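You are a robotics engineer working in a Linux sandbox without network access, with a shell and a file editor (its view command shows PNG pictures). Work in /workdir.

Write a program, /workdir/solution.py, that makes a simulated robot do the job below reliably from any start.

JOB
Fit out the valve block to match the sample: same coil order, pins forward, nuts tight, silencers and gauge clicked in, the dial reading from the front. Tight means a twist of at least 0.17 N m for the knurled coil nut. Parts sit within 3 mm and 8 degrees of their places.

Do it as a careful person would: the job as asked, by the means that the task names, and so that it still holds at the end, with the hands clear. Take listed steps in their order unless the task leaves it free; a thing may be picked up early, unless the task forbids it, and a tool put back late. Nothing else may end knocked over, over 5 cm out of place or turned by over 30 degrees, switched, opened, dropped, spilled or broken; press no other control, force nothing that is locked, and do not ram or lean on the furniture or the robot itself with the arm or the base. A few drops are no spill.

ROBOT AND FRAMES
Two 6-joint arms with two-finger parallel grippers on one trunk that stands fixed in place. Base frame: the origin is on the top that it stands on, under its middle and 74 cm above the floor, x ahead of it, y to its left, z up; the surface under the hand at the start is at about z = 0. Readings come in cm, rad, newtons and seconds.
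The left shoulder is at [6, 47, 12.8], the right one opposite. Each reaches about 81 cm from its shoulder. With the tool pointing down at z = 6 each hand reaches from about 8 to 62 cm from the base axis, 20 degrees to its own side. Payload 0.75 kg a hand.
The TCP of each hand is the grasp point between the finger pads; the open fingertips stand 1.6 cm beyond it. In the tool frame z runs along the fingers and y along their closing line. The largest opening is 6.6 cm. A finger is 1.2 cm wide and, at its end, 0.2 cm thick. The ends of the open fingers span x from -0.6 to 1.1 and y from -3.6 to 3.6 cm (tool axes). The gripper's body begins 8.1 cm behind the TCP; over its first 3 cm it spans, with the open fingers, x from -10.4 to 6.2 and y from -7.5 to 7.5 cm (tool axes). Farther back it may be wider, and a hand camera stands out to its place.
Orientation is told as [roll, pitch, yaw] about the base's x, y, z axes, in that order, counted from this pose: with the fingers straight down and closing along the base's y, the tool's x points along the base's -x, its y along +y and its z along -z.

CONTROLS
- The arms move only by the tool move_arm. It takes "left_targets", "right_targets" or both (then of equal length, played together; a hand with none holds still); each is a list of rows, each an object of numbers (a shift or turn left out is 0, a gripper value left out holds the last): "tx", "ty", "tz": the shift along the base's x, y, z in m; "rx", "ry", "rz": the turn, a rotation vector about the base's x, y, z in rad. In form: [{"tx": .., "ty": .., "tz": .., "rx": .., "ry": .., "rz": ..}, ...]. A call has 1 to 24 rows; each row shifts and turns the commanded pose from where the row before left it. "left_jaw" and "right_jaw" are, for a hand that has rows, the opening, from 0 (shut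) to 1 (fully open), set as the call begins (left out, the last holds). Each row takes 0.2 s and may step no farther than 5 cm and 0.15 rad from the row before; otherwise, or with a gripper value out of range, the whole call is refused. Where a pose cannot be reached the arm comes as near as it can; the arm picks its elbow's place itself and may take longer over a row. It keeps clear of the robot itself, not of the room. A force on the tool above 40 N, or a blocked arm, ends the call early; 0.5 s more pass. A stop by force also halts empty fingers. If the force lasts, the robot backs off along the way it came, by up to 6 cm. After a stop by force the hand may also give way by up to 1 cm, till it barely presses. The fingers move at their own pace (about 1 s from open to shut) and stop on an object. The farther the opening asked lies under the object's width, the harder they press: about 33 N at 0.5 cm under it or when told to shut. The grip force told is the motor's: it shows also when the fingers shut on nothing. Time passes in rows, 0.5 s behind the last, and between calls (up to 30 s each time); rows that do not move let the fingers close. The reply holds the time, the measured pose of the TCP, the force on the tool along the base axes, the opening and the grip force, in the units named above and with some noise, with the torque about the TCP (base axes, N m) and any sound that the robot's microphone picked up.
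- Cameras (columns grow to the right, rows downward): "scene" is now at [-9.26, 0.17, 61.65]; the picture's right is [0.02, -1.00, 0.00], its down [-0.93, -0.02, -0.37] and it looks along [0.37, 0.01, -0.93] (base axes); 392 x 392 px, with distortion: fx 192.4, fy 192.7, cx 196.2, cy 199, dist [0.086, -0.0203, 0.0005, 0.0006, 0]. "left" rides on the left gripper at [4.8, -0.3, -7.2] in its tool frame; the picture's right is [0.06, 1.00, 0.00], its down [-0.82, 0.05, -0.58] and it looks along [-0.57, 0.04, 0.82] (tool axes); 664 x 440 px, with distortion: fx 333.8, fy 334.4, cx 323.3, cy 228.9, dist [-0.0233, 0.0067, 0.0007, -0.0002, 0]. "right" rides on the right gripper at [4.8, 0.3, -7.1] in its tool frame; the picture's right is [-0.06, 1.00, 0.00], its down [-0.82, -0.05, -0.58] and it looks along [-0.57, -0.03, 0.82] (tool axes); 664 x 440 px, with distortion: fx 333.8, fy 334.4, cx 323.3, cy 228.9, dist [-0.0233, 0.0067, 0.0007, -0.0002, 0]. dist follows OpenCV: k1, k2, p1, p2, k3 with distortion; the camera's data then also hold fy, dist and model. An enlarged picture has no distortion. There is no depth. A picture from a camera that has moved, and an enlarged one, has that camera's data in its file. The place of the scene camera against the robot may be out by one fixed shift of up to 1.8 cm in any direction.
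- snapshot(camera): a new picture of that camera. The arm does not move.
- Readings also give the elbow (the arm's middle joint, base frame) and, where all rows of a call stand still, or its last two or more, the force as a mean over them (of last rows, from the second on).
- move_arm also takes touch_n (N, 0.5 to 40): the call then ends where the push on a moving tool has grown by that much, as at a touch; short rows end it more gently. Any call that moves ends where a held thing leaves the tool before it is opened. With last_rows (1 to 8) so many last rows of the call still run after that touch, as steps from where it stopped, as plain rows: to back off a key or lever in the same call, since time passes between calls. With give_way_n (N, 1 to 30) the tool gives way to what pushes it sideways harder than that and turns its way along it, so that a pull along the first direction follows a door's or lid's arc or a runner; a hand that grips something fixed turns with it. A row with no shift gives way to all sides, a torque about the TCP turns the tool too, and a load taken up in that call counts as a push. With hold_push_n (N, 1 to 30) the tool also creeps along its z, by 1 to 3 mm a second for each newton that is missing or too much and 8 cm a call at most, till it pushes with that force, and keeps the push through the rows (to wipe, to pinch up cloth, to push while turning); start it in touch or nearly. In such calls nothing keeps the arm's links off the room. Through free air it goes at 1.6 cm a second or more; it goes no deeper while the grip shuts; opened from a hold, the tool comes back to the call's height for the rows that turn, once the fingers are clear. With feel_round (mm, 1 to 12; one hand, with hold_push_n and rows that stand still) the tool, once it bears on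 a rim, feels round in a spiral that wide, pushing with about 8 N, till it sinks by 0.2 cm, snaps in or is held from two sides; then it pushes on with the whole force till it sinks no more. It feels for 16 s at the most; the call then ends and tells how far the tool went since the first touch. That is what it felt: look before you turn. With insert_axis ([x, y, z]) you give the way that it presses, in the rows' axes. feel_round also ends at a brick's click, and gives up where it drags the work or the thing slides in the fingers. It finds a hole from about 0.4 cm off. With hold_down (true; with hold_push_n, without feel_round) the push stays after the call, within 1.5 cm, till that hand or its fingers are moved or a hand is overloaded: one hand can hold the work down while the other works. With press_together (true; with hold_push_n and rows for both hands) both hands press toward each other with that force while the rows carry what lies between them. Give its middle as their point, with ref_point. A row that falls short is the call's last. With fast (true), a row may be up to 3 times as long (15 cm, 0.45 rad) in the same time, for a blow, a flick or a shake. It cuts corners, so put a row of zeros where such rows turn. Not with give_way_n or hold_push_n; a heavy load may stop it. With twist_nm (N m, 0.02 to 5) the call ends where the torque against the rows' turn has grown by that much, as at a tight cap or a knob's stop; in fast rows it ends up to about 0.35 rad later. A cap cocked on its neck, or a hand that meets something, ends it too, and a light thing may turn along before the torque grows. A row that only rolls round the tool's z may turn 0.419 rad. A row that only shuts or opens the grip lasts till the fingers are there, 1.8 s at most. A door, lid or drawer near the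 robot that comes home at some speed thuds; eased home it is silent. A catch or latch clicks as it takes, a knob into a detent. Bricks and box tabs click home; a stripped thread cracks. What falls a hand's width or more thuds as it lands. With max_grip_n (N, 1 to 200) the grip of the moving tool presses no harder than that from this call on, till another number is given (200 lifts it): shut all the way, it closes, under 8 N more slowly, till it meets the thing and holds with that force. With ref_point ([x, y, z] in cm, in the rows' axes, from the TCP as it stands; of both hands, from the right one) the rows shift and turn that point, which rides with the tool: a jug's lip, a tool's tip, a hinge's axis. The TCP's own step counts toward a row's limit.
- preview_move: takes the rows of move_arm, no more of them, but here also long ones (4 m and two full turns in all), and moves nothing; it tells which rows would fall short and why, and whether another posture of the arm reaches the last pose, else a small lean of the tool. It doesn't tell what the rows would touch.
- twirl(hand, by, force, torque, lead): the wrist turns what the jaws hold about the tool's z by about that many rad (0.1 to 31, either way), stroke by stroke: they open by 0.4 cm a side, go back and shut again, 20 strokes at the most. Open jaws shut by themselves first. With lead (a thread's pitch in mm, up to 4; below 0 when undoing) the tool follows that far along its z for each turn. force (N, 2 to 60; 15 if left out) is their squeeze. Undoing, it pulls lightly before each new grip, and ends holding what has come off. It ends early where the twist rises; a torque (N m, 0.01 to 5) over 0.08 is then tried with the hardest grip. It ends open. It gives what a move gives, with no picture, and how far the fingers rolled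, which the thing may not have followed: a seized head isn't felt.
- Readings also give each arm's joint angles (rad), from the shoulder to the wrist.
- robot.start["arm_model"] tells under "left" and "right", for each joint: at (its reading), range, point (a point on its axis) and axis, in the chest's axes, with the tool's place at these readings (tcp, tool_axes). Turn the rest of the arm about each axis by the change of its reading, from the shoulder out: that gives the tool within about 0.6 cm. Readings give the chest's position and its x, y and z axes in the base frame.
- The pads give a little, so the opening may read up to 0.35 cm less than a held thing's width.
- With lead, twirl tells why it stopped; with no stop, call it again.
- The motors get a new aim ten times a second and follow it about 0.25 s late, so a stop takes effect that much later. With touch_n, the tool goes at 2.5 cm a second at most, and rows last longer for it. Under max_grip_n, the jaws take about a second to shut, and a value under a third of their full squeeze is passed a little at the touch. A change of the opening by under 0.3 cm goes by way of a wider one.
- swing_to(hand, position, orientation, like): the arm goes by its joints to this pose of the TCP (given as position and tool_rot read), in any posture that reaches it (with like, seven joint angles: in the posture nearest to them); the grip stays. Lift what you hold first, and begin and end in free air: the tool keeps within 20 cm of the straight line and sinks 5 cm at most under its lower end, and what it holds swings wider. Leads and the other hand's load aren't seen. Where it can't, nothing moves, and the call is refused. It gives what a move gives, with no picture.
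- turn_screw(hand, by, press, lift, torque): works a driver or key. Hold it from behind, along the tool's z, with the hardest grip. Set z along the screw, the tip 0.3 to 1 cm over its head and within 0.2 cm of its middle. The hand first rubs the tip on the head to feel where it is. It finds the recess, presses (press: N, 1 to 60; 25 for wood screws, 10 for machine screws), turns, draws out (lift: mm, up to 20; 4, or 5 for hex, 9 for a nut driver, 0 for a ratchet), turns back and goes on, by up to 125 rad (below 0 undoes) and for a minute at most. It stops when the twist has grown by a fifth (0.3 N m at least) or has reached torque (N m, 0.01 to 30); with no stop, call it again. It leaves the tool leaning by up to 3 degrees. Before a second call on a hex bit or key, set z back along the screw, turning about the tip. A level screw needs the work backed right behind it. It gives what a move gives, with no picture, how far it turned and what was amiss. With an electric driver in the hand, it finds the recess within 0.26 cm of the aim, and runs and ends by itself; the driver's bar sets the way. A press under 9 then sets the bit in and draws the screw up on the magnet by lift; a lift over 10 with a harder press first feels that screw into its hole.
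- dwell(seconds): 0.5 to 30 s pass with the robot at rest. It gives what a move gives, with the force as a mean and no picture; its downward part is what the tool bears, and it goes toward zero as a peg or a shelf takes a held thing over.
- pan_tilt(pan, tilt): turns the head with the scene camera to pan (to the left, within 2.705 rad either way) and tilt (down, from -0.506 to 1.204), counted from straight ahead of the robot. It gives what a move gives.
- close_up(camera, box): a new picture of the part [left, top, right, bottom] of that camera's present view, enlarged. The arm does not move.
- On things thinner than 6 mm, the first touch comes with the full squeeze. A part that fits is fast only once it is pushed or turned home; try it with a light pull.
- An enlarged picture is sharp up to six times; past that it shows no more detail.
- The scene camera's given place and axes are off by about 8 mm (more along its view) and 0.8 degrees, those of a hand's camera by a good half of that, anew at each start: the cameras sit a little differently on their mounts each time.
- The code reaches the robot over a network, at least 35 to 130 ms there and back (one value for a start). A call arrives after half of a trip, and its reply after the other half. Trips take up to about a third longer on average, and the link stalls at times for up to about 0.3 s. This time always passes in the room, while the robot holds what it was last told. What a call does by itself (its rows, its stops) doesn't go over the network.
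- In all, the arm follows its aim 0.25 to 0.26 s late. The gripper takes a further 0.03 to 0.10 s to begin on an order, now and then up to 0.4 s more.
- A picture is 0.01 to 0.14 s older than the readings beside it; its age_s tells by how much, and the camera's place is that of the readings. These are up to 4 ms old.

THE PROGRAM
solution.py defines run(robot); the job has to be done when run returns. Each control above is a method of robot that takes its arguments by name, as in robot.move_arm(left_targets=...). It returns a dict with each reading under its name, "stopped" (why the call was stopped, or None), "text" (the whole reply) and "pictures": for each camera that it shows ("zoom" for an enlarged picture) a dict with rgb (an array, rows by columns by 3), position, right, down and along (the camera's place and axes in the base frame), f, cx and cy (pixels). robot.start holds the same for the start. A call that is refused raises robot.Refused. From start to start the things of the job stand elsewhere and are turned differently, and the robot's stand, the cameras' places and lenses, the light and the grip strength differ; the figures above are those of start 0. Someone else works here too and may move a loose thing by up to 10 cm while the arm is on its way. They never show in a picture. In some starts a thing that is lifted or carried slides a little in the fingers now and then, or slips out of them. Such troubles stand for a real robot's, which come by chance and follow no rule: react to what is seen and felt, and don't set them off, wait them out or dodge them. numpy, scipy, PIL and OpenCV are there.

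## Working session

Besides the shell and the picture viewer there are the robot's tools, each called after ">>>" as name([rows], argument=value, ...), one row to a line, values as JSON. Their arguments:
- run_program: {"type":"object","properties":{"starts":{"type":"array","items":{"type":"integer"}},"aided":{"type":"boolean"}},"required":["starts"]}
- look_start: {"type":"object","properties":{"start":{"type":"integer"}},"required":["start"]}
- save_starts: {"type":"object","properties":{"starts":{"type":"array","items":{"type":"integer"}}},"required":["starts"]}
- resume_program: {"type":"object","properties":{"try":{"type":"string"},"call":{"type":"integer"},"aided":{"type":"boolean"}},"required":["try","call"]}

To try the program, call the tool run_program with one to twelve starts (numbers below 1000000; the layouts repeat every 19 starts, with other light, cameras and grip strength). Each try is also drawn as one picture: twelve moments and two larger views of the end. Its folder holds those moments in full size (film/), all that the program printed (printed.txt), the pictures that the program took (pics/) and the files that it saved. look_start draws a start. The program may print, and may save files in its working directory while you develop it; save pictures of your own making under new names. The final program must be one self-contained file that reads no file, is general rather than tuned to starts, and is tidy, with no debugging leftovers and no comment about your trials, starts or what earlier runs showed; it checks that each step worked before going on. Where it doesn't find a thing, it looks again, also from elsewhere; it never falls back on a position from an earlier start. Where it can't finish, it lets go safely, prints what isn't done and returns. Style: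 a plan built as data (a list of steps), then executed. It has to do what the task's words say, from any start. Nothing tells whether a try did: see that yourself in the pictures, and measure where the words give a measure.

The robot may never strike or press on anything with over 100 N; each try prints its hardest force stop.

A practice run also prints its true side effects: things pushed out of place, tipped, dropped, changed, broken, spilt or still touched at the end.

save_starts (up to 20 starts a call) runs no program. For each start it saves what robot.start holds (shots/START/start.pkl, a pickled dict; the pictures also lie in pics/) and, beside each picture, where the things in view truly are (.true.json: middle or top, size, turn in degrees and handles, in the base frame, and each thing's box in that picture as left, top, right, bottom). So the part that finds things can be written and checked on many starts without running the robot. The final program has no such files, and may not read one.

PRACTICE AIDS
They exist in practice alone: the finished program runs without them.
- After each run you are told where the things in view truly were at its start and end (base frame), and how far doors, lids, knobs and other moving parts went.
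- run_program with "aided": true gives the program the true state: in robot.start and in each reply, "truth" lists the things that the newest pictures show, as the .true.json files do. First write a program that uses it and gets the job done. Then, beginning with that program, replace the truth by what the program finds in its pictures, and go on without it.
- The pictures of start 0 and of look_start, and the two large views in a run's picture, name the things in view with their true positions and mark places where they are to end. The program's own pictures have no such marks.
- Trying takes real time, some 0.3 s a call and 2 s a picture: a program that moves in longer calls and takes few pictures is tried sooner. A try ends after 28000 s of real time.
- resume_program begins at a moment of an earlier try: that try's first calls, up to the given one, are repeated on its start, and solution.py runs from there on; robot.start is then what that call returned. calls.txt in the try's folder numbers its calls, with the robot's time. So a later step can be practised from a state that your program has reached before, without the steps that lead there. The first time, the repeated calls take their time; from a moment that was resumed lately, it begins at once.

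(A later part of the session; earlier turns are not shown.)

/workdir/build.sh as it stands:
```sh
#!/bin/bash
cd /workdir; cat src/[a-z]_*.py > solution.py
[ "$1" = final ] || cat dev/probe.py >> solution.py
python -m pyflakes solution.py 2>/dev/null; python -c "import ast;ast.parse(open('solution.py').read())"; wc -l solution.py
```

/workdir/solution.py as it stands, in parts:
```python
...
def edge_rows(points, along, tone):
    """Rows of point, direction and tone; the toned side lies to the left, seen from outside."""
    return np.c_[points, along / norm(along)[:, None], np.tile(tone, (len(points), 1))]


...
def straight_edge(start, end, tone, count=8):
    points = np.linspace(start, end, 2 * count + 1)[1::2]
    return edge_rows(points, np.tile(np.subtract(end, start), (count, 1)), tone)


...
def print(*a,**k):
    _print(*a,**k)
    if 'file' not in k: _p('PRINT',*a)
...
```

```bash
cd /workdir; cp -r src dev/src_v027; ./build.sh final; python - <<'E'
import ast,re,collections
s=open('solution.py').read()
names=collections.Counter(re.findall(r'[A-Za-z_][A-Za-z_0-9]*',s))
t=ast.parse(s)
defs=set()
for n in ast.walk(t):
    if isinstance(n,(ast.FunctionDef,ast.ClassDef)): defs.add(n.name)
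    if isinstance(n,ast.Name) and isinstance(n.ctx,ast.Store): defs.add(n.id)
    if isinstance(n,ast.Attribute) and isinstance(n.ctx,ast.Store): defs.add(n.attr)
print([d for d in defs if names[d]<2])
print(max(map(len,s.splitlines())))
print([l for l in s.splitlines() if '#' in l or 'print' in l or 'open(' in l])
E
cat src/b_vision.py src/c_shapes.py
```

```text
1739 solution.py
['straight_edge']
120
['# ---------------------------------------------------------------------------- poses', '# ---------------------------------------------------------------------------- pictures and edges', '# ---------------------------------------------------------------------------- what things look like', '# The fingers close on the middle point, along that line of the part or else across its axis, where', '# it has that width. The TCP stays that far short of the middle.', '# A part of some kind at a pose, and how sure that is.', '# ---------------------------------------------------------------------------- finding things', '# ---------------------------------------------------------------------------- the arms', '# ---------------------------------------------------------------------------- the bench', '# ---------------------------------------------------------------------------- what stands where', '# ---------------------------------------------------------------------------- choosing a grasp', '# ---------------------------------------------------------------------------- the job', '    # ------------------------------------------------------------------------ looking', '    # ------------------------------------------------------------------------ carrying', '                print(f"While putting a part back: {trouble}")', '    # ------------------------------------------------------------------------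 the steps', '                print(f"Looking round: {trouble}")', '                print(f"{step.name}: {trouble}")', '            print(f"While getting the hands clear: {trouble}")', '    print("Not done: " + ", ".join(undone) if undone else "Done.")']
# ---------------------------------------------------------------------------- pictures and edges

ANY, DARK, LIGHT = (0, 0, 0), (-1 / 3, -1 / 3, -1 / 3), (1 / 3, 1 / 3, 1 / 3)


class View:
    """A picture without distortion, and the pose of the camera that took it."""

    def __init__(self, picture, camera=None):
        self.rgb = cv2.GaussianBlur(picture["rgb"].astype(np.float32), (0, 0), 0.7)
        self.focal = picture["f"]
        self.centre = np.array([picture["cx"], picture["cy"]])
        self.size = np.array(self.rgb.shape[1::-1])
        self.camera = told_camera(picture) if camera is None else camera
        self.blinds = []
        self.fields = {}

    def project(self, points):
        seen = apply(inverse(self.camera), points)
        return self.centre + self.focal * seen[..., :2] / np.maximum(seen[..., 2:], 0.1)

    def meet_level(self, pixel, height):
        """The point at that height which shows at the pixel."""
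        ray = self.camera[:3, :3] @ np.r_[(pixel - self.centre) / self.focal, 1]
        return self.camera[:3, 3] + ray * (height - self.camera[2, 3]) / ray[2]

    def holds(self, pixels, margin=2):
        return ((pixels > margin) & (pixels < self.size - 1 - margin)).all(-1)

    def scale(self, point):
        """Pixels per cm at that point."""
        return self.focal / max(apply(inverse(self.camera), point)[2], 1.0)

    def colours(self, pixels):
        grid = pixels.reshape(-1, pixels.shape[-2], 2).astype(np.float32)
        found = cv2.remap(self.rgb, grid, None, cv2.INTER_LINEAR, borderMode=cv2.BORDER_REPLICATE)
        return found.reshape(pixels.shape[:-1] + (3,))

    def slopes(self, tone, shrink):
        """The directions of the edges in the shrunken picture, near unit length where they are clear."""
        key = (tuple(tone), shrink)
        if key not in self.fields:
            small = cv2.resize(self.rgb, None, fx=shrink, fy=shrink, interpolation=cv2.INTER_AREA)
            small = cv2.GaussianBlur(small, (0, 0), 0.7)
            layers = small @ np.reshape(tone, (3, 1)) if any(tone) else small / np.sqrt(3)
            slope = np.stack(np.gradient(layers, axis=(1, 0)), -1)
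            size = np.sqrt((slope ** 2).sum((2, 3), keepdims=True))
            self.fields[key] = (slope / (size + 2.5)).astype(np.float32)
        return self.fields[key]


def told_camera(picture):
    return from_axes([picture["right"], picture["down"], picture["along"]], picture["position"])


class Solid:
    """A convex piece. Its tone weighs red, green and blue so that it stands out from the rest."""

    def __init__(self, corners, tone=None):
        hull = ConvexHull(corners)
        self.corners = hull.points[hull.vertices]
        self.planes = np.unique(hull.equations.round(5), axis=0)
        self.tone = tone

    def hides(self, eye, points, margin=0.0):
        """Whether the piece, grown by the margin, lies between the eye and each point."""
        room = margin - self.planes[:, :3] @ eye - self.planes[:, 3]
        rate = (points - eye) @ self.planes[:, :3].T
        crossing = room / np.where(np.abs(rate) < 1e-9, 1e-9, rate)
        enters = np.where(rate <= -1e-9, crossing, 0).max(1)
        return enters < np.where(rate > -1e-9, crossing, 1).min(1).clip(max=1)

    def moved(self, frame):
        return Solid(apply(frame, self.corners), self.tone)

    def distance(self, points):
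        """A lower bound of how far the points lie outside the piece."""
        return (points @ self.planes[:, :3].T + self.planes[:, 3]).max(-1)

    def outline(self, frame, view):
        """Edge rows along the piece's silhouette."""
        pixels = view.project(apply(frame, self.corners))
        order = cv2.convexHull(pixels.astype(np.float32), clockwise=True, returnPoints=False)[:, 0]
        order = np.r_[order, order[0]]
        run = np.r_[0, np.cumsum(norm(np.diff(pixels[order], axis=0)))]
        count = int(4.5 * run[-1] / view.scale(frame[:3, 3])) + 4
        places = (np.arange(count) + 0.5) * run[-1] / count
        side = np.searchsorted(run, places) - 1
        along = np.diff(self.corners[order], axis=0)[side]
        share = (places - run[side]) / np.diff(run)[side]
        return edge_rows(self.corners[order][side] + share[:, None] * along, along, self.tone)


def edge_rows(points, along, tone):
    """Rows of point, direction and tone; the toned side lies to the left, seen from outside."""
    return np.c_[points, along / norm(along)[:, None], np.tile(tone, (len(points), 1))]


def circle(radius, height, count=32, middle=(0, 0)):
    angles = (np.arange(count) + 0.5) * 2 * np.pi / count
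    return np.c_[middle[0] + radius * np.cos(angles), middle[1] + radius * np.sin(angles),
                 np.full(count, float(height))]


def round_edge(radius, height, tone, count=24, middle=(0, 0)):
    points = circle(radius, height, count, middle)
    return edge_rows(points, np.cross((0, 0, 1), points - (*middle, height)), tone)


def straight_edge(start, end, tone, count=8):
    points = np.linspace(start, end, 2 * count + 1)[1::2]
    return edge_rows(points, np.tile(np.subtract(end, start), (count, 1)), tone)


def lathed(profile, tone=None):
    """The piece whose (radius, height) profile is turned about z."""
    return Solid(np.vstack([circle(radius, height) for radius, height in profile]), tone)


def box(xs, ys, zs, tone=None):
    return Solid(list(itertools.product(xs, ys, zs)), tone)


class Shape:
    """Convex pieces, and the edges that show on their level faces or just within them."""

    def __init__(self, solids, marks=()):
        self.solids = solids
        self.marks = list(marks)
        self.corners = np.vstack([solid.corners for solid in solids])

    def edges(self, frame, view):
        """The edge rows that the view shows of the shape at that pose."""
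        rows = np.vstack(self.marks + [solid.outline(frame, view) for solid in self.solids
                                       if solid.tone is not None])
        points = apply(frame, rows[:, :3])
        seen = view.holds(view.project(points), 4)
        eye = apply(inverse(frame), view.camera[:3, 3])
        lifted, marked = rows[:, :3].copy(), slice(sum(map(len, self.marks)))
        lifted[marked, 2] += 0.12 * np.sign(eye[2] - lifted[marked, 2])
        dark = (rows[:, 6:] == DARK).all(1)
        for solid in self.solids:
            seen &= ~solid.hides(eye, lifted, -0.015)
            if solid.tone is DARK:
                seen[dark] &= ~solid.hides(eye, 2 * rows[dark, :3] - eye, -0.05)
        for solid, margin in view.blinds:
            seen &= ~solid.hides(view.camera[:3, 3], points, margin)
        return rows[seen]


def show_rows(view, frame, rows):
    """The pixels of edge rows, and their normals in the picture."""
    pixels = view.project(apply(frame, rows[:, :3]))
    along = view.project(apply(frame, rows[:, :3] + 0.01 * rows[:, 3:6])) - pixels
    return pixels, np.c_[-along[:, 1], along[:, 0]] / np.maximum(norm(along), 1e-9)[:, None]


def scan(shape, view, guess, radius=0.1):
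    """Slides a shape over the picture. Gives its best likeness, up to 1, and the pose for that."""
    rows = shape.edges(guess, view)
    if len(rows) < 25:
        return 0.0, guess
    middle = apply(guess, rows[:, :3].mean(0))
    shrink = min(1.0, 2 ** (np.round(2 * np.log2(11 / view.scale(middle))) / 2))
    reach = int(radius * view.scale(middle) * shrink) + 1
    pixels, normal = show_rows(view, guess, rows)
    columns, lines = ((pixels + 0.5) * shrink).astype(int).T
    steps = np.arange(-reach, reach + 1)
    total = np.zeros((len(steps), len(steps)))
    for tone in np.unique(rows[:, 6:], axis=0):
        own, field = (rows[:, 6:] == tone).all(1), view.slopes(tone, shrink)
        near = field[(lines[own, None] + steps).clip(0, field.shape[0] - 1)[:, :, None],
                     (columns[own, None] + steps).clip(0, field.shape[1] - 1)[:, None]]
        across, down = normal[own].T.astype(np.float32)[:, :, None, None, None]
        drop = -(near[..., 0] * across + near[..., 1] * down)
        askew = near[..., 0] * down - near[..., 1] * across
        total += (drop[..., 0] if tone.any() else norm(drop) - 0.7 * norm(askew)).sum(0)
    best = np.array(np.unravel_index(total.argmax(), total.shape))[::-1]
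    found = view.meet_level(view.project(middle) + (best - reach) / shrink, middle[2])
    return total.max() / len(rows), shift(*found - middle) @ guess


def find_edges(view, frame, rows, reach):
    """For each edge row: its normal in the picture, the edge's pixel, and whether it was found."""
    pixels, normal = show_rows(view, frame, rows)
    steps = np.arange(-np.ceil(reach) - 1.5, np.ceil(reach) + 1.6, 0.5)
    profile = view.colours(pixels[:, None] + normal[:, None] * steps[:, None])
    drop, steps = profile[:, :-4] - profile[:, 4:], steps[2:-2]
    strength = np.where(rows[:, 6:].any(1)[:, None], np.einsum("nsc,nc->ns", drop, rows[:, 6:]),
                        norm(drop) / np.sqrt(3))
    before, at, after = strength[:, :-2], strength[:, 1:-1], strength[:, 2:]
    peak = (at >= before) & (at > after) & (at > 4)
    worth = peak * np.sqrt(at.clip(0, 60)) * np.exp(-0.7 * (steps[1:-1] / reach) ** 2)
    best = np.arange(len(rows)), worth.argmax(1)
    bend = np.minimum(before[best] - 2 * at[best] + after[best], -1e-6)
    offset = steps[1:-1][best[1]] + np.clip(0.25 * (before[best] - after[best]) / bend, -0.5, 0.5)
    return normal, pixels + normal * offset[:, None], peak.any(1)


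def misfit(view, frame, rows, normal, target):
    """How far the rows lie from their edges in pixels, and the slope of that by the shape's pose."""
    relative = inverse(view.camera) @ frame
    seen = apply(relative, rows[:, :3])
    flat = seen[:, :2] / seen[:, 2:]
    pull = view.focal / seen[:, 2:] * np.c_[normal, -(normal * flat).sum(1)] @ relative[:3, :3]
    miss = ((view.centre + view.focal * flat - target) * normal).sum(1)
    return miss, np.c_[pull, np.cross(rows[:, :3], pull)]


class Fit:
    """The pose at which a shape's edges match the views, starting from a guess.

    The spread tells how far the pose may lie from the guess along and about the given axes, and
    the reach how far edges are sought at first. The support is the share of edges that match.
    """

    def __init__(self, shape, views, guess, spread, reach=0.3, axes=np.eye(4)):
        self.pose = guess
        weighed = np.kron(np.eye(2), (inverse(axes) @ guess)[:3, :3]) / np.reshape(spread, (6, 1))
        stiffness = weighed.T @ weighed
        for stage in np.geomspace(reach, 0.03, 6):
            found = []
            for view in views:
                rows = shape.edges(self.pose, view)
                if len(rows):
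                    pixels = max(stage * view.scale(self.pose[:3, 3]), 2.0)
                    found.append((view, rows, pixels, *find_edges(view, self.pose, rows, pixels)))
            self.count = sum(len(entry[1]) for entry in found)
            for _ in range(3):
                self.information, pull, matches = np.zeros((6, 6)), np.zeros(6), 0
                for view, rows, pixels, normal, target, good in found:
                    miss, slope = misfit(view, self.pose, rows, normal, target)
                    weight = good / (1 + (2 * miss / pixels) ** 2) ** 2 * (4 / pixels) ** 2
                    self.information += slope.T @ (weight[:, None] * slope)
                    pull += slope.T @ (weight * miss)
                    matches += (good & (np.abs(miss) < 0.6 * pixels)).sum()
                pull += stiffness @ to_vector(inverse(guess) @ self.pose)
                self.pose = self.pose @ from_vector(-np.linalg.solve(self.information + stiffness, pull))
        self.support = matches / max(self.count, 20)


# ---------------------------------------------------------------------------- what things look like

PORTS = [shift(0, y, 0) for y in (6.2, 0, -6.2)]
TUBES = [shift(6.6, y, 0) for y in (5.2, 0, -5.2)]
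LEDGES = [shift(0.2, y, 0) for y in (3.1, -3.1)]
BLOCK_HEIGHT, VALVE_TOP, COIL_TOP, TUBE_TOP, PORT_DEPTH = 2.4, 2.8, 5.8, 7.0, 1.5
BLUE_RING, RED_NEEDLE, BRASS = (-0.7, 0, 0.7), (1, -0.5, -0.5), (0.45, 0.2, -0.65)
NEEDLE_AT_ZERO = np.radians(135)

BLOCK = Shape(
    [box((4.2, 8.7), (tube[1, 3] - 1.4, tube[1, 3] + 1.4), (0, VALVE_TOP)) for tube in TUBES],
    [round_edge(0.795, 0, BLUE_RING, 32, port[:2, 3]) for port in PORTS]
    + [round_edge(0.095, 2.88, DARK, 10, (4.65, tube[1, 3] + y)) for tube in TUBES for y in (-0.9, 0.9)]
    + [round_edge(0.3, TUBE_TOP, ANY, 12, tube[:2, 3]) for tube in TUBES])
BLOCK_BODY = box((-2.3, 9.2), (-9.6, 9.6), (-BLOCK_HEIGHT, 0))
TUBE = lathed([(0.39, VALVE_TOP), (0.39, TUBE_TOP)])
SAMPLE_ROOM = [box((front, 11), (-10, 10), (-BLOCK_HEIGHT, top)) for front, top in ((-2.5, 3.8), (3.6, 7.6), (8.8, 13))]
POLE, ARM_BASE = lathed([(3.0, 0), (3.0, 60)]), lathed([(6.5, 0), (6.5, 15)])
BROWN, BOARD_TOP = (0.73, -0.05, -0.68), 2.2
FINGER_TIP, FINGER_ROOT = (1.6, -0.27, 0.78, 0.25), (-8.1, -2.2, 2.7, 3.93)


class Hand:
    """The fingers at an opening, the camera and the gripper's body, in the tool's frame."""

    def __init__(self, width):
        ends = np.array([[[(x, side * (width / 2 + y), z) for x in (back, 0.25, front) for y in (0.08, thick)]
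                          for z, back, front, thick in (FINGER_TIP, FINGER_ROOT)] for side in (1, -1)])
        body = list(itertools.product(np.linspace(-10.4, 6.2, 9), np.linspace(-7.5, 7.5, 7), (-8.1, -11.1)))
        camera = list(itertools.product((4.0, 5.3, 6.6), (-2.2, 0, 2.2), (-6.2, -8.0)))
        self.fingers = [Solid(np.vstack(finger)) for finger in ends]
        self.solids = self.fingers + [Solid(body), Solid(camera)]
        self.points = np.vstack([*np.linspace(*ends[0], 14), *np.linspace(*ends[1], 14), body, camera])

    def room(self, tool, shape):
        """How far the hand at that pose stays from the shape."""
        points, corners = apply(tool, self.points), apply(inverse(tool), shape.corners)
        return min([solid.distance(points).min() for solid in shape.solids]
                   + [solid.distance(corners).min() for solid in self.solids])


hand_at = functools.lru_cache(None)(Hand)

# The fingers close on the middle point, along that line of the part or else across its axis, where
# it has that width. The TCP stays that far short of the middle.
Grip = namedtuple("Grip", "middle line width short")


class Part:
    """A kind of part. Its frame lies in the middle of its foot; x points to its back.

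    It shows as a spot of that tone and radius about the eye point. The lies are the turns in which
    it may rest: upright, halfway over and any others. So many of them are usual.
    """

    def __init__(self, name, shape, tone, spot, eye, grips, lies, usual=1, has_stem=False, is_round=True,
                 has_front=False):
        self.name, self.shape, self.tone, self.spot, self.eye = name, shape, tone, spot, (0, 0, eye)
        self.grips, self.middle, self.lies, self.usual = grips, grips[0].middle, [np.eye(4), *lies], usual
        self.has_stem, self.is_round, self.has_front = has_stem, is_round, has_front

    def lowest(self, frame):
        return apply(frame, self.shape.corners)[:, 2].min()

    def resting(self, lie):
        """The pose in which the part rests, so turned, on the origin."""
        return shift(*-apply(lie, self.middle)[:2], -self.lowest(lie)) @ lie

    def ways_to_rest(self, tumbled):
        return [turn(z=yaw) @ self.resting(lie) for lie in self.lies[:None if tumbled else self.usual]
                for yaw in np.arange(1 if self.is_round and abs(lie[2, 2]) > 0.99 else 20) * np.pi / 10]


# A part of some kind at a pose, and how sure that is.
Thing = namedtuple("Thing", "part frame likeness", defaults=[1.0])


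def solids_of(things):
    return [solid.moved(thing.frame) for thing in things for solid in thing.part.shape.solids]


def overlap(*things):
    """The share in which two things overlap, seen from above."""
    outlines = [cv2.convexHull(apply(thing.frame, thing.part.shape.corners)[:, :2].astype(np.float32))
                for thing in things]
    return cv2.intersectConvexConvex(*outlines)[0] / min(map(cv2.contourArea, outlines))


COIL_BODY = Solid(np.vstack([ring + np.sign(ring) * (1.17, 0.77, 0)
                             for ring in (circle(0.33, 0, 16), circle(0.33, 3, 16))]))
COIL_SOCKET = box((-1.78, -1.5), (-0.88, 0.88), (0.7, 2.7), DARK)
COIL_PINS = Shape([COIL_BODY, COIL_SOCKET, box((-2.68, -1.78), (-0.3, 0.3), (1.06, 1.14), BRASS)]
                  + [box((-2.68, -1.78), (y - 0.04, y + 0.04), (1.6, 2.2), BRASS) for y in (-0.52, 0.52)])
COIL_TWINS = [shift(z=1.5) @ turn(y=quarters * np.pi / 2) @ turn(z=yaw) @ shift(z=-1.5)
              for quarters in range(4) for yaw in (0, np.pi)]
COIL_GRIPS = [Grip((0, 0, 1.8), (0, 1, 0), 2.2, 0.45), Grip((0, 0, 1.5), (0, 0, 1), 3.0, 0.8),
              Grip((-0.14, 0, 2.46), (1, 0, 0), 3.28, 1.6)]
ON_END, UPSIDE_DOWN = turn(y=np.pi / 2), turn(y=np.pi)


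def coil(colour):
    tone = (colour - colour.mean()) / norm(colour - colour.mean())
    shape = Shape([Solid(COIL_BODY.corners, tone), COIL_SOCKET, box((-2.7, -1.8), (-0.6, 0.6), (1.05, 2.2))],
                  [round_edge(0.42, 2.89, DARK, 16)])
    return Part("coil", shape, tone, 1.5, 2.9, COIL_GRIPS, [ON_END, turn(x=np.pi / 2)], is_round=False, has_front=True)


NUT = Part(
    "nut",
    Shape([lathed([(0.8, 0), (0.8, 0.4)], ANY), lathed([(1.16, 0.4), (1.16, 1.33), (1.14, 1.4)], ANY)],
          [round_edge(0.43, height, ANY, 16) for height in (0, 1.4)]
          + [round_edge(1.14, height, ANY, 24) for height in (0.4, 1.4)]),
    DARK, 1.2, 0.8, [Grip((0, 0, 0.85), None, 2.35, 1.05), Grip((0, 0, 0.65), None, 2.35, 1.4)], [ON_END])
NUT_FACES = Shape([Solid(solid.corners) for solid in NUT.shape.solids],
                  [round_edge(0.43, 1.4, ANY), round_edge(0.43, 0, ANY), round_edge(0.8, 0, ANY)])
NUT_TWIN = shift(z=1.8) @ UPSIDE_DOWN
SILENCER = Part(
    "silencer",
    Shape([lathed([(0.28, 0), (0.38, 0.1), (0.38, 1.5)], DARK), lathed([(0.8, 1.5), (0.8, 2.03)], DARK),
           lathed([(0.78, 2.03), (0.78, 4.57), (0.6, 4.9)], ANY)], [round_edge(0.6, 4.9, ANY, 10)]),
    LIGHT, 0.9, 3.8,
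    [Grip((0, 0, 3.5), None, 1.56, 0.3), Grip((0, 0, 2.7), None, 1.56, 0.9), Grip((0, 0, 1.9), None, 1.56, 0.9)],
    [ON_END, UPSIDE_DOWN], usual=2, has_stem=True)
GAUGE = Part(
    "gauge",
    Shape([lathed([(0.3, 0), (0.38, 0.1), (0.38, 1.5)], ANY), lathed([(0.75, 1.5), (0.75, 2.4)], DARK),
           lathed([(2.0, 2.4), (2.0, 4.0)], DARK)], [round_edge(1.835, 3.93, LIGHT, 64)]),
    LIGHT, 1.8, 3.9, [Grip((0, 0, 3.2), None, 4.0, 0.5)], [ON_END, UPSIDE_DOWN, turn(y=0.955)],
    has_stem=True, has_front=True)

COIL_SEATS = [tube @ shift(z=VALVE_TOP) for tube in TUBES]
NUT_SEATS = [tube @ shift(z=COIL_TOP) for tube in TUBES]
PORT_SEATS = [port @ shift(z=-PORT_DEPTH) for port in PORTS]
SAMPLE_COILS = [COIL_BODY.moved(seat) for seat in COIL_SEATS]
SAMPLE = Shape(SAMPLE_COILS + solids_of(map(Thing, [NUT] * 3 + [SILENCER, GAUGE, SILENCER], NUT_SEATS + PORT_SEATS)),
               [round_edge(1.835, 3.93 - PORT_DEPTH, LIGHT, 48)])
```

```bash
cd /workdir; python - <<'E'
from dev.sub import *
sub(B,'''def straight_edge(start, end, tone, count=8):
    points = np.linspace(start, end, 2 * count + 1)[1::2]
    return edge_rows(points, np.tile(np.subtract(end, start), (count, 1)), tone)


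''','')
E
./build.sh final; md5sum solution.py; cp solution.py dev/final_v028.py; tail -22 solution.py
```

```text
1734 solution.py
241c4e12b9900d649048eb1feb3768bc  solution.py


def make_plan(coils):
    sides = ("left", "middle", "right")
    plan = [Step(f"{side} coil on", Job.slide_on, part, seat, None)
            for side, part, seat in zip(sides, coils, COIL_SEATS)]
    plan += [Step(f"{side} nut tight", Job.screw_on, NUT, seat, f"{side} coil on")
             for side, seat in zip(sides, NUT_SEATS)]
    return plan + [Step("left silencer in", Job.click_in, SILENCER, PORT_SEATS[0], None),
                   Step("right silencer in", Job.click_in, SILENCER, PORT_SEATS[2], None),
                   Step("gauge in", Job.click_in, GAUGE, PORT_SEATS[1], None)]


def run(robot):
    job = Job(robot)
    coils = job.prepare()
    plan, undone = (make_plan(coils), []) if coils else ([], ["the whole job"])
    for step in plan:
        if step.after in undone or not job.perform(step):
            undone.append(step.name)
    job.stand_down()
    print("Not done: " + ", ".join(undone) if undone else "Done.")
```

>>> run_program(starts=[608,609,610,611,612,613,614,615,616,617,618,619])

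```text
start 608: the program ran to its end; ended at 1077 s after 587 calls; force stops 0; side effects: none; picture: runs/028_start608/film.png
truly, at the start (base frame, cm): green valve coil middle [16.2, 23.6, 2.3], turned -46.0 degrees; orange valve coil middle [19.1, 19.5, 2.3], turned -60.0 degrees; blue valve coil middle [13.1, 27.9, 2.3], turned -50.0 degrees; knurled coil nut middle [8.2, 24.4, 1.5], turned -54.0 degrees; knurled coil nut middle [11.2, 20.2, 1.5], turned -54.0 degrees; knurled coil nut middle [12.4, 15.7, 1.5], turned 4.0 degrees; silencer middle [26.7, -20.9, 3.2], turned -106.0 degrees; silencer middle [25.5, -25.2, 3.2], turned -106.0 degrees; pressure gauge middle [23.9, -31.0, 2.7], turned -106.0 degrees; kit board middle [24.6, -26.5, 1.1], turned -106.0 degrees; kit board middle [13.7, 21.9, 0.4], turned -54.0 degrees; green parts bin middle [55.5, -33.0, 3.8], turned -88.0 degrees
truly, at the end (base frame, cm): green valve coil middle [27.9, 2.2, 6.7], turned -88.0 degrees; orange valve coil middle [27.9, -3.0, 6.7], turned -90.0 degrees; blue valve coil middle [27.9, -8.2, 6.7], turned -90.0 degrees; knurled coil nut middle [28.5, -3.0, 8.9], turned 36.0 degrees; knurled coil nut middle [28.5, -8.2, 8.9], turned -103.0 degrees; knurled coil nut middle [28.5, 2.2, 8.9], turned 141.0 degrees; silencer middle [21.9, 3.2, 3.4], turned -128.0 degrees; silencer middle [21.9, -9.2, 3.4], turned -104.0 degrees; pressure gauge middle [21.9, -3.0, 2.9], turned -90.0 degrees; kit board middle [24.8, -26.5, 1.1], turned -105.0 degrees; green parts bin middle [55.5, -33.0, 3.8], turned -88.0 degrees; kit board middle [13.7, 21.9, 0.4], turned -54.0 degrees
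Done.

start 609: the program ran to its end; ended at 1004 s after 567 calls; force stops 0; side effects: none; picture: runs/028_start609/film.png
truly, at the start (base frame, cm): green valve coil middle [24.7, 27.8, 2.3], turned -61.0 degrees; orange valve coil middle [27.2, 24.0, 2.3], turned -77.0 degrees; blue valve coil middle [23.9, 33.8, 2.3], turned -67.0 degrees; knurled coil nut middle [18.2, 31.9, 1.5], turned -71.0 degrees; knurled coil nut middle [19.8, 27.0, 1.5], turned -71.0 degrees; knurled coil nut middle [21.5, 22.0, 1.5], turned -71.0 degrees; silencer middle [19.9, -15.2, 3.2], turned -119.0 degrees; silencer middle [17.7, -19.1, 3.2], turned -119.0 degrees; pressure gauge middle [13.5, -29.7, 2.0], turned -157.0 degrees; kit board middle [16.5, -20.2, 1.1], turned -119.0 degrees; kit board middle [22.7, 27.9, 0.4], turned -71.0 degrees; green parts bin middle [55.5, -28.0, 3.8], turned -88.0 degrees
truly, at the end (base frame, cm): green valve coil middle [27.9, 7.2, 6.7], turned -90.0 degrees; orange valve coil middle [27.9, 2.0, 6.7], turned -90.0 degrees; blue valve coil middle [27.9, -3.2, 6.7], turned -90.0 degrees; knurled coil nut middle [28.5, 7.2, 8.9], turned -72.0 degrees; knurled coil nut middle [28.5, -3.2, 8.9], turned -75.0 degrees; knurled coil nut middle [28.5, 2.0, 8.9], turned -99.0 degrees; silencer middle [21.9, 8.2, 3.4], turned -142.0 degrees; silencer middle [21.9, -4.2, 3.4], turned -144.0 degrees; pressure gauge middle [21.9, 2.0, 2.9], turned -90.0 degrees; kit board middle [22.7, 27.9, 0.4], turned -71.0 degrees; green parts bin middle [55.5, -28.0, 3.8], turned -88.0 degrees; kit board middle [16.4, -20.4, 1.1], turned -119.0 degrees
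Done.

start 610: the program ran to its end; ended at 1107 s after 621 calls; force stops 1, the hardest at 40 N; side effects: none; picture: runs/028_start610/film.png
truly, at the start (base frame, cm): green valve coil middle [24.2, 25.3, 2.3], turned -70.0 degrees; orange valve coil middle [25.2, 20.4, 2.3], turned -84.0 degrees; blue valve coil middle [23.1, 30.5, 2.3], turned -74.0 degrees; knurled coil nut middle [17.2, 29.3, 1.5], turned -78.0 degrees; knurled coil nut middle [18.3, 24.2, 1.5], turned -78.0 degrees; knurled coil nut middle [19.4, 19.1, 1.5], turned -78.0 degrees; silencer middle [17.8, -5.3, 3.2], turned -61.0 degrees; silencer middle [20.0, -9.3, 3.2], turned -61.0 degrees; pressure gauge middle [20.4, -32.5, 2.0], turned -180.0 degrees; kit board middle [20.3, -10.8, 1.1], turned -61.0 degrees; kit board middle [21.2, 24.8, 0.4], turned -78.0 degrees
truly, at the end (base frame, cm): green valve coil middle [32.9, 7.2, 6.7], turned -90.0 degrees; orange valve coil middle [32.9, 2.0, 6.7], turned -90.0 degrees; blue valve coil middle [32.8, -3.2, 6.7], turned -86.0 degrees; knurled coil nut middle [33.5, 7.2, 8.9], turned -4.0 degrees; knurled coil nut middle [33.5, -3.2, 8.9], turned -11.0 degrees; knurled coil nut middle [33.5, 2.0, 8.9], turned -86.0 degrees; silencer middle [26.9, -4.2, 3.4], turned -82.0 degrees; silencer middle [26.9, 8.2, 3.4], turned -61.0 degrees; pressure gauge middle [26.9, 2.0, 2.9], turned -90.0 degrees; kit board middle [21.2, 24.8, 0.4], turned -78.0 degrees; green parts bin middle [60.5, -28.0, 3.8], turned -88.0 degrees
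right nut tight: the right arm was stopped: stopped in row 3 (right hand): the force on the tool passed its limit at 40 N (the readings are from after the stop); the commanded pose is now the measured one
Done.

start 611: the program ran to its end; ended at 998 s after 540 calls; force stops 0; side effects: none; picture: runs/028_start611/film.png
truly, at the start (base frame, cm): green valve coil middle [8.1, 26.7, 2.3], turned -111.0 degrees; orange valve coil middle [5.7, 22.3, 2.3], turned -125.0 degrees; blue valve coil middle [10.7, 31.3, 2.3], turned -115.0 degrees; knurled coil nut middle [5.5, 34.3, 1.5], turned -119.0 degrees; knurled coil nut middle [3.2, 28.1, 1.5], turned 149.0 degrees; knurled coil nut middle [0.4, 25.2, 1.5], turned -119.0 degrees; silencer middle [4.4, -13.5, 3.2], turned -89.0 degrees; silencer middle [4.5, -18.0, 3.2], turned -89.0 degrees; pressure gauge middle [4.5, -24.0, 2.7], turned -89.0 degrees; green parts bin middle [45.5, -23.0, 3.8], turned -88.0 degrees; kit board middle [5.6, 28.3, 0.4], turned -119.0 degrees
truly, at the end (base frame, cm): green valve coil middle [17.9, 12.2, 6.7], turned -90.0 degrees; orange valve coil middle [17.9, 7.0, 6.7], turned -90.0 degrees; blue valve coil middle [17.9, 1.8, 6.7], turned -90.0 degrees; knurled coil nut middle [18.5, 12.2, 8.9], turned -80.0 degrees; knurled coil nut middle [18.5, 7.0, 8.9], turned -133.0 degrees; knurled coil nut middle [18.5, 1.8, 8.9], turned -37.0 degrees; silencer middle [11.9, 13.2, 3.4], turned -65.0 degrees; silencer middle [11.9, 0.8, 3.4], turned -105.0 degrees; pressure gauge middle [11.9, 7.0, 2.9], turned -90.0 degrees; green parts bin middle [45.5, -23.0, 3.8], turned -88.0 degrees; kit board middle [5.6, 28.3, 0.4], turned -119.0 degrees
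Done.

start 612: the program ran to its end; ended at 1056 s after 604 calls; force stops 0; side effects: none; picture: runs/028_start612/film.png
truly, at the start (base frame, cm): green valve coil middle [20.1, 18.7, 2.3], turned -108.0 degrees; orange valve coil middle [19.6, 11.5, 2.3], turned 33.0 degrees; blue valve coil middle [22.4, 23.4, 2.3], turned -112.0 degrees; knurled coil nut middle [17.0, 26.1, 1.5], turned -116.0 degrees; knurled coil nut middle [14.8, 21.4, 1.5], turned -116.0 degrees; knurled coil nut middle [12.5, 16.7, 1.5], turned -116.0 degrees; silencer middle [32.3, -14.4, 3.2], turned -77.0 degrees; silencer middle [33.4, -18.8, 3.2], turned -77.0 degrees; pressure gauge middle [34.7, -24.6, 2.7], turned -77.0 degrees; kit board middle [17.5, 20.1, 0.4], turned -116.0 degrees; kit board middle [33.2, -20.3, 1.1], turned -77.0 degrees
truly, at the end (base frame, cm): green valve coil middle [32.9, 7.2, 6.7], turned -91.0 degrees; orange valve coil middle [32.9, 2.0, 6.7], turned -90.0 degrees; blue valve coil middle [32.9, -3.2, 6.7], turned -91.0 degrees; knurled coil nut middle [33.5, -3.2, 8.9], turned -123.0 degrees; knurled coil nut middle [33.5, 2.0, 8.9], turned -19.0 degrees; knurled coil nut middle [33.5, 7.2, 8.9], turned -116.0 degrees; silencer middle [26.9, -4.2, 3.4], turned -78.0 degrees; silencer middle [26.9, 8.2, 3.4], turned -79.0 degrees; pressure gauge middle [26.9, 2.0, 2.9], turned -90.0 degrees; kit board middle [33.2, -20.3, 1.1], turned -77.0 degrees; kit board middle [17.5, 20.1, 0.4], turned -116.0 degrees; green parts bin middle [60.5, -28.0, 3.8], turned -88.0 degrees
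Done.

start 613: the program ran to its end; ended at 1094 s after 614 calls; force stops 0; side effects: none; picture: runs/028_start613/film.png
truly, at the start (base frame, cm): green valve coil middle [22.5, 28.5, 2.3], turned -67.0 degrees; orange valve coil middle [23.8, 23.6, 2.3], turned -81.0 degrees; blue valve coil middle [20.5, 34.7, 2.3], turned -36.0 degrees; knurled coil nut middle [15.3, 32.1, 1.5], turned -75.0 degrees; knurled coil nut middle [16.7, 27.1, 1.5], turned -75.0 degrees; knurled coil nut middle [18.0, 22.0, 1.5], turned -75.0 degrees; silencer middle [40.4, -12.6, 3.2], turned -86.0 degrees; silencer middle [40.7, -17.1, 3.2], turned -86.0 degrees; pressure gauge middle [22.3, -33.5, 2.0], turned 33.0 degrees; kit board middle [19.6, 27.8, 0.4], turned -75.0 degrees; kit board middle [40.3, -18.6, 1.1], turned -86.0 degrees
truly, at the end (base frame, cm): green valve coil middle [32.9, 7.2, 6.7], turned -90.0 degrees; orange valve coil middle [32.9, 2.0, 6.7], turned -90.0 degrees; blue valve coil middle [32.9, -3.3, 6.7], turned -90.0 degrees; knurled coil nut middle [33.5, -3.2, 8.9], turned -81.0 degrees; knurled coil nut middle [33.5, 2.0, 8.9], turned -22.0 degrees; knurled coil nut middle [33.5, 7.2, 8.9], turned -43.0 degrees; silencer middle [26.9, 8.2, 3.4], turned -108.0 degrees; silencer middle [26.9, -4.2, 3.4], turned -86.0 degrees; pressure gauge middle [26.9, 2.0, 2.9], turned -91.0 degrees; kit board middle [19.6, 27.8, 0.4], turned -75.0 degrees; kit board middle [40.4, -18.7, 1.1], turned -86.0 degrees; green parts bin middle [60.5, -28.0, 3.8], turned -88.0 degrees
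left coil on: the coil is no longer where it was
Done.

start 614: the program ran to its end; ended at 1027 s after 569 calls; force stops 0; side effects: none; picture: runs/028_start614/film.png
truly, at the start (base frame, cm): green valve coil middle [18.0, 26.8, 2.3], turned -83.0 degrees; orange valve coil middle [20.1, 19.8, 2.3], turned -20.0 degrees; blue valve coil middle [18.1, 32.1, 2.3], turned -87.0 degrees; knurled coil nut middle [12.9, 33.0, 1.5], turned 33.0 degrees; knurled coil nut middle [12.0, 27.0, 1.5], turned -91.0 degrees; knurled coil nut middle [12.0, 21.8, 1.5], turned -91.0 degrees; silencer middle [12.0, -16.6, 3.2], turned -87.0 degrees; silencer middle [12.2, -21.1, 3.2], turned -87.0 degrees; pressure gauge middle [12.5, -27.1, 2.7], turned -87.0 degrees; kit board middle [15.0, 26.9, 0.4], turned -91.0 degrees; green parts bin middle [50.5, -28.0, 3.8], turned -88.0 degrees; kit board middle [11.8, -22.6, 1.1], turned -87.0 degrees
truly, at the end (base frame, cm): green valve coil middle [22.9, 7.2, 6.7], turned -90.0 degrees; orange valve coil middle [22.9, 2.0, 6.7], turned -90.0 degrees; blue valve coil middle [22.9, -3.2, 6.7], turned -90.0 degrees; knurled coil nut middle [23.5, 2.0, 8.9], turned 84.0 degrees; knurled coil nut middle [23.5, 7.2, 8.9], turned -53.0 degrees; knurled coil nut middle [23.5, -3.2, 8.9], turned 0.0 degrees; silencer middle [16.9, 8.2, 3.4], turned -109.0 degrees; silencer middle [16.9, -4.2, 3.4], turned -87.0 degrees; pressure gauge middle [16.9, 2.0, 2.9], turned -90.0 degrees; kit board middle [15.0, 26.9, 0.4], turned -91.0 degrees; green parts bin middle [50.5, -28.0, 3.8], turned -88.0 degrees; kit board middle [11.7, -22.4, 1.1], turned -87.0 degrees
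Done.

start 615: the program ran to its end; ended at 1069 s after 572 calls; force stops 0; side effects: none; picture: runs/028_start615/film.png
truly, at the start (base frame, cm): green valve coil middle [6.8, 27.1, 2.3], turned -50.0 degrees; orange valve coil middle [9.5, 22.8, 2.3], turned -64.0 degrees; blue valve coil middle [4.0, 31.6, 2.3], turned -54.0 degrees; knurled coil nut middle [-2.6, 29.8, 1.5], turned -84.0 degrees; knurled coil nut middle [1.7, 24.1, 1.5], turned -58.0 degrees; knurled coil nut middle [5.2, 18.1, 1.5], turned -103.0 degrees; silencer middle [12.7, -8.6, 2.7], turned 94.0 degrees; silencer middle [27.7, -18.7, 3.2], turned -98.0 degrees; pressure gauge middle [26.9, -24.7, 2.7], turned -98.0 degrees; green parts bin middle [45.5, -28.0, 3.8], turned -88.0 degrees; kit board middle [27.0, -20.2, 1.1], turned -98.0 degrees; kit board middle [4.2, 25.6, 0.4], turned -58.0 degrees
truly, at the end (base frame, cm): green valve coil middle [17.9, 7.2, 6.7], turned -90.0 degrees; orange valve coil middle [17.9, 2.0, 6.7], turned -90.0 degrees; blue valve coil middle [17.8, -3.2, 6.7], turned -86.0 degrees; knurled coil nut middle [18.5, 7.2, 8.9], turned 14.0 degrees; knurled coil nut middle [18.5, 2.0, 8.9], turned -40.0 degrees; knurled coil nut middle [18.5, -3.2, 8.9], turned -27.0 degrees; silencer middle [11.9, 8.2, 3.4], turned 139.0 degrees; silencer middle [11.9, -4.2, 3.4], turned -99.0 degrees; pressure gauge middle [11.9, 2.0, 2.9], turned -91.0 degrees; green parts bin middle [45.5, -28.0, 3.8], turned -88.0 degrees; kit board middle [27.0, -20.2, 1.1], turned -98.0 degrees; kit board middle [4.2, 25.6, 0.4], turned -58.0 degrees
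Done.

start 616: the program ran to its end; ended at 1038 s after 598 calls; force stops 0; side effects: none; picture: runs/028_start616/film.png
truly, at the start (base frame, cm): green valve coil middle [10.3, 23.1, 2.3], turned -64.0 degrees; orange valve coil middle [11.8, 18.3, 2.3], turned -78.0 degrees; blue valve coil middle [7.2, 28.4, 2.3], turned -146.0 degrees; knurled coil nut middle [2.6, 25.0, 1.5], turned -179.0 degrees; knurled coil nut middle [4.5, 21.3, 1.5], turned -72.0 degrees; knurled coil nut middle [6.1, 16.4, 1.5], turned -72.0 degrees; silencer middle [12.1, -12.5, 3.2], turned -86.0 degrees; silencer middle [12.5, -17.0, 3.2], turned -86.0 degrees; pressure gauge middle [22.5, -27.9, 2.0], turned 152.0 degrees; green parts bin middle [50.5, -28.0, 3.8], turned -88.0 degrees
truly, at the end (base frame, cm): green valve coil middle [22.9, 7.2, 6.7], turned -90.0 degrees; orange valve coil middle [22.9, 2.0, 6.7], turned -90.0 degrees; blue valve coil middle [22.9, -3.2, 6.7], turned -90.0 degrees; knurled coil nut middle [23.5, -3.2, 8.9], turned -104.0 degrees; knurled coil nut middle [23.5, 7.2, 8.9], turned -57.0 degrees; knurled coil nut middle [23.5, 2.0, 8.9], turned 5.0 degrees; silencer middle [16.9, 8.2, 3.4], turned -130.0 degrees; silencer middle [16.9, -4.2, 3.4], turned -108.0 degrees; pressure gauge middle [16.9, 2.0, 2.9], turned -90.0 degrees; green parts bin middle [50.5, -28.0, 3.8], turned -88.0 degrees; kit board middle [12.1, -18.4, 1.1], turned -86.0 degrees; kit board middle [7.4, 22.2, 0.4], turned -72.0 degrees
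Done.

start 617: the program ran to its end; ended at 1033 s after 579 calls; force stops 0; side effects: none; picture: runs/028_start617/film.png
truly, at the start (base frame, cm): green valve coil middle [25.4, 32.8, 2.3], turned -99.0 degrees; orange valve coil middle [25.6, 25.7, 2.3], turned -10.0 degrees; blue valve coil middle [28.2, 39.1, 2.3], turned 5.0 degrees; knurled coil nut middle [21.3, 39.7, 1.5], turned -107.0 degrees; knurled coil nut middle [19.7, 34.7, 1.5], turned -107.0 degrees; knurled coil nut middle [18.2, 29.7, 1.5], turned -107.0 degrees; silencer middle [9.0, -11.5, 3.2], turned -105.0 degrees; silencer middle [7.8, -15.9, 3.2], turned -105.0 degrees; pressure gauge middle [6.2, -21.7, 2.7], turned -105.0 degrees; kit board middle [22.6, 33.8, 0.4], turned -107.0 degrees; green parts bin middle [50.5, -23.0, 3.8], turned -88.0 degrees
truly, at the end (base frame, cm): green valve coil middle [22.9, 12.2, 6.7], turned -90.0 degrees; orange valve coil middle [22.9, 7.0, 6.7], turned -90.0 degrees; blue valve coil middle [22.9, 1.8, 6.7], turned -90.0 degrees; knurled coil nut middle [23.5, 12.2, 8.9], turned -119.0 degrees; knurled coil nut middle [23.5, 1.8, 8.9], turned -139.0 degrees; knurled coil nut middle [23.5, 7.0, 8.9], turned -123.0 degrees; silencer middle [16.9, 13.2, 3.4], turned -105.0 degrees; silencer middle [16.9, 0.8, 3.4], turned -149.0 degrees; pressure gauge middle [16.9, 7.0, 2.9], turned -90.0 degrees; kit board middle [22.6, 33.8, 0.4], turned -107.0 degrees; green parts bin middle [50.5, -23.0, 3.8], turned -88.0 degrees
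Done.

start 618: the program ran to its end; ended at 1027 s after 547 calls; force stops 0; side effects: none; picture: runs/028_start618/film.png
truly, at the start (base frame, cm): green valve coil middle [9.4, 29.3, 2.3], turned -7.0 degrees; orange valve coil middle [11.7, 24.7, 2.3], turned -80.0 degrees; blue valve coil middle [8.9, 34.6, 2.3], turned -70.0 degrees; knurled coil nut middle [1.2, 33.3, 1.5], turned 51.0 degrees; knurled coil nut middle [4.5, 28.0, 1.5], turned -74.0 degrees; knurled coil nut middle [5.9, 23.0, 1.5], turned -74.0 degrees; silencer middle [24.4, -14.3, 3.2], turned -125.0 degrees; silencer middle [21.8, -18.0, 3.2], turned -125.0 degrees; pressure gauge middle [14.5, -27.2, 2.0], turned -148.0 degrees; kit board middle [7.4, 28.8, 0.4], turned -74.0 degrees; kit board middle [20.5, -18.9, 1.1], turned -125.0 degrees; green parts bin middle [50.5, -23.0, 3.8], turned -88.0 degrees
truly, at the end (base frame, cm): green valve coil middle [22.9, 12.2, 6.7], turned -90.0 degrees; orange valve coil middle [22.9, 7.0, 6.7], turned -90.0 degrees; blue valve coil middle [22.9, 1.7, 6.7], turned -88.0 degrees; knurled coil nut middle [23.5, 12.2, 8.9], turned 150.0 degrees; knurled coil nut middle [23.5, 7.0, 8.9], turned 3.0 degrees; knurled coil nut middle [23.5, 1.8, 8.9], turned -1.0 degrees; silencer middle [16.9, 0.8, 3.4], turned -147.0 degrees; silencer middle [16.9, 13.2, 3.4], turned -125.0 degrees; pressure gauge middle [16.9, 7.0, 2.9], turned -90.0 degrees; kit board middle [20.0, -19.0, 1.1], turned -127.0 degrees; green parts bin middle [50.5, -23.0, 3.8], turned -88.0 degrees; kit board middle [7.4, 28.8, 0.4], turned -74.0 degrees
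Done.

start 619: the program ran to its end; ended at 1054 s after 586 calls; force stops 0; side effects: none; picture: runs/028_start619/film.png
truly, at the start (base frame, cm): green valve coil middle [20.5, 23.7, 2.3], turned -99.0 degrees; orange valve coil middle [19.1, 18.9, 2.3], turned -113.0 degrees; blue valve coil middle [22.0, 28.7, 2.3], turned -103.0 degrees; knurled coil nut middle [16.3, 30.5, 1.5], turned -107.0 degrees; knurled coil nut middle [14.8, 25.5, 1.5], turned -107.0 degrees; knurled coil nut middle [13.3, 20.6, 1.5], turned -107.0 degrees; silencer middle [35.2, -8.1, 2.5], turned 26.0 degrees; silencer middle [11.8, -21.8, 3.2], turned -110.0 degrees; pressure gauge middle [9.7, -27.4, 2.7], turned -110.0 degrees; kit board middle [17.7, 24.7, 0.4], turned -107.0 degrees; kit board middle [10.8, -23.0, 1.1], turned -110.0 degrees; green parts bin middle [55.5, -33.0, 3.8], turned -88.0 degrees
truly, at the end (base frame, cm): green valve coil middle [27.9, 2.2, 6.7], turned -90.0 degrees; orange valve coil middle [27.9, -3.0, 6.7], turned -90.0 degrees; blue valve coil middle [27.9, -8.2, 6.7], turned -90.0 degrees; knurled coil nut middle [28.5, 2.2, 8.9], turned -115.0 degrees; knurled coil nut middle [28.5, -8.2, 8.9], turned 159.0 degrees; knurled coil nut middle [28.5, -3.0, 8.9], turned -59.0 degrees; silencer middle [21.9, 3.2, 3.4], turned 4.0 degrees; silencer middle [21.9, -9.2, 3.4], turned -133.0 degrees; pressure gauge middle [21.9, -3.0, 2.9], turned -90.0 degrees; kit board middle [17.7, 24.7, 0.4], turned -107.0 degrees; green parts bin middle [55.5, -33.0, 3.8], turned -88.0 degrees; kit board middle [10.9, -22.7, 1.1], turned -110.0 degrees
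Done.
```

```bash
cd /workdir; md5sum solution.py dev/final_v028.py; ls runs/028_start610; wc -l runs/028_start610/calls.txt; grep -n -i "stop\|force" runs/028_start610/calls.txt | head; head -c 1500 runs/028_start610/calls.txt; ls runs/028_start610/pics | wc -l
```

```text
241c4e12b9900d649048eb1feb3768bc  solution.py
241c4e12b9900d649048eb1feb3768bc  dev/final_v028.py
calls.txt
film
film.png
pics
printed.txt
solution.py
621 runs/028_start610/calls.txt
1 1.4 s swing_to
2 3.5 s swing_to
3 4.6 s pan_tilt
4 4.7 s snapshot
5 4.8 s close_up
6 5.0 s preview_move
7 9.6 s move_arm
8 9.7 s close_up
9 10.1 s preview_move
10 11.7 s move_arm
11 11.8 s close_up
12 12.2 s preview_move
13 14.5 s move_arm
14 14.6 s close_up
15 15.1 s preview_move
16 17.9 s move_arm
17 18.0 s close_up
18 18.5 s preview_move
19 21.2 s move_arm
20 21.3 s close_up
21 22.0 s preview_move
22 24.4 s move_arm
23 24.5 s close_up
24 25.2 s preview_move
25 28.0 s move_arm
26 28.1 s close_up
27 28.8 s preview_move
28 34.2 s move_arm
29 39.6 s move_arm
30 41.0 s move_arm
31 41.1 s close_up
32 41.9 s preview_move
33 44.3 s move_arm
34 44.4 s close_up
35 45.1 s preview_move
36 47.3 s move_arm
37 47.3 s close_up
38 52.2 s move_arm
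39 52.3 s preview_move
40 57.0 s move_arm
41 57.1 s close_up
42 60.1 s preview_move
43 61.9 s move_arm
44 62.0 s close_up
45 63.2 s preview_move
46 65.6 s move_arm
47 65.7 s close_up
48 66.7 s preview_move
49 69.1 s move_arm
50 69.2 s close_up
51 70.0 s preview_move
52 72.8 s move_arm
53 72.8 s close_up
54 74.2 s preview_move
55 76.6 s move_arm
56 76.7 s close_up
57 78.0 s preview_move
58 80.6 s move_arm
59 80.7 s close_up
60 82.1 s preview_move
61 87.5 s move_arm
62 92.9 s move_arm
63 94.3 s move_arm
64 94.3 s close_up
65 95.8 s preview_move
66 98.5 s move_arm
67 98.5 s close_up
68 99.8 s preview_move
69 102.8 s move_arm
70 102.9 s close_up
71 109.4 s move_arm
72 109.5 s close_up
73 109.7 s close_up
74 109.7 s close_up
75 109.8 s close_up
76 10214
```

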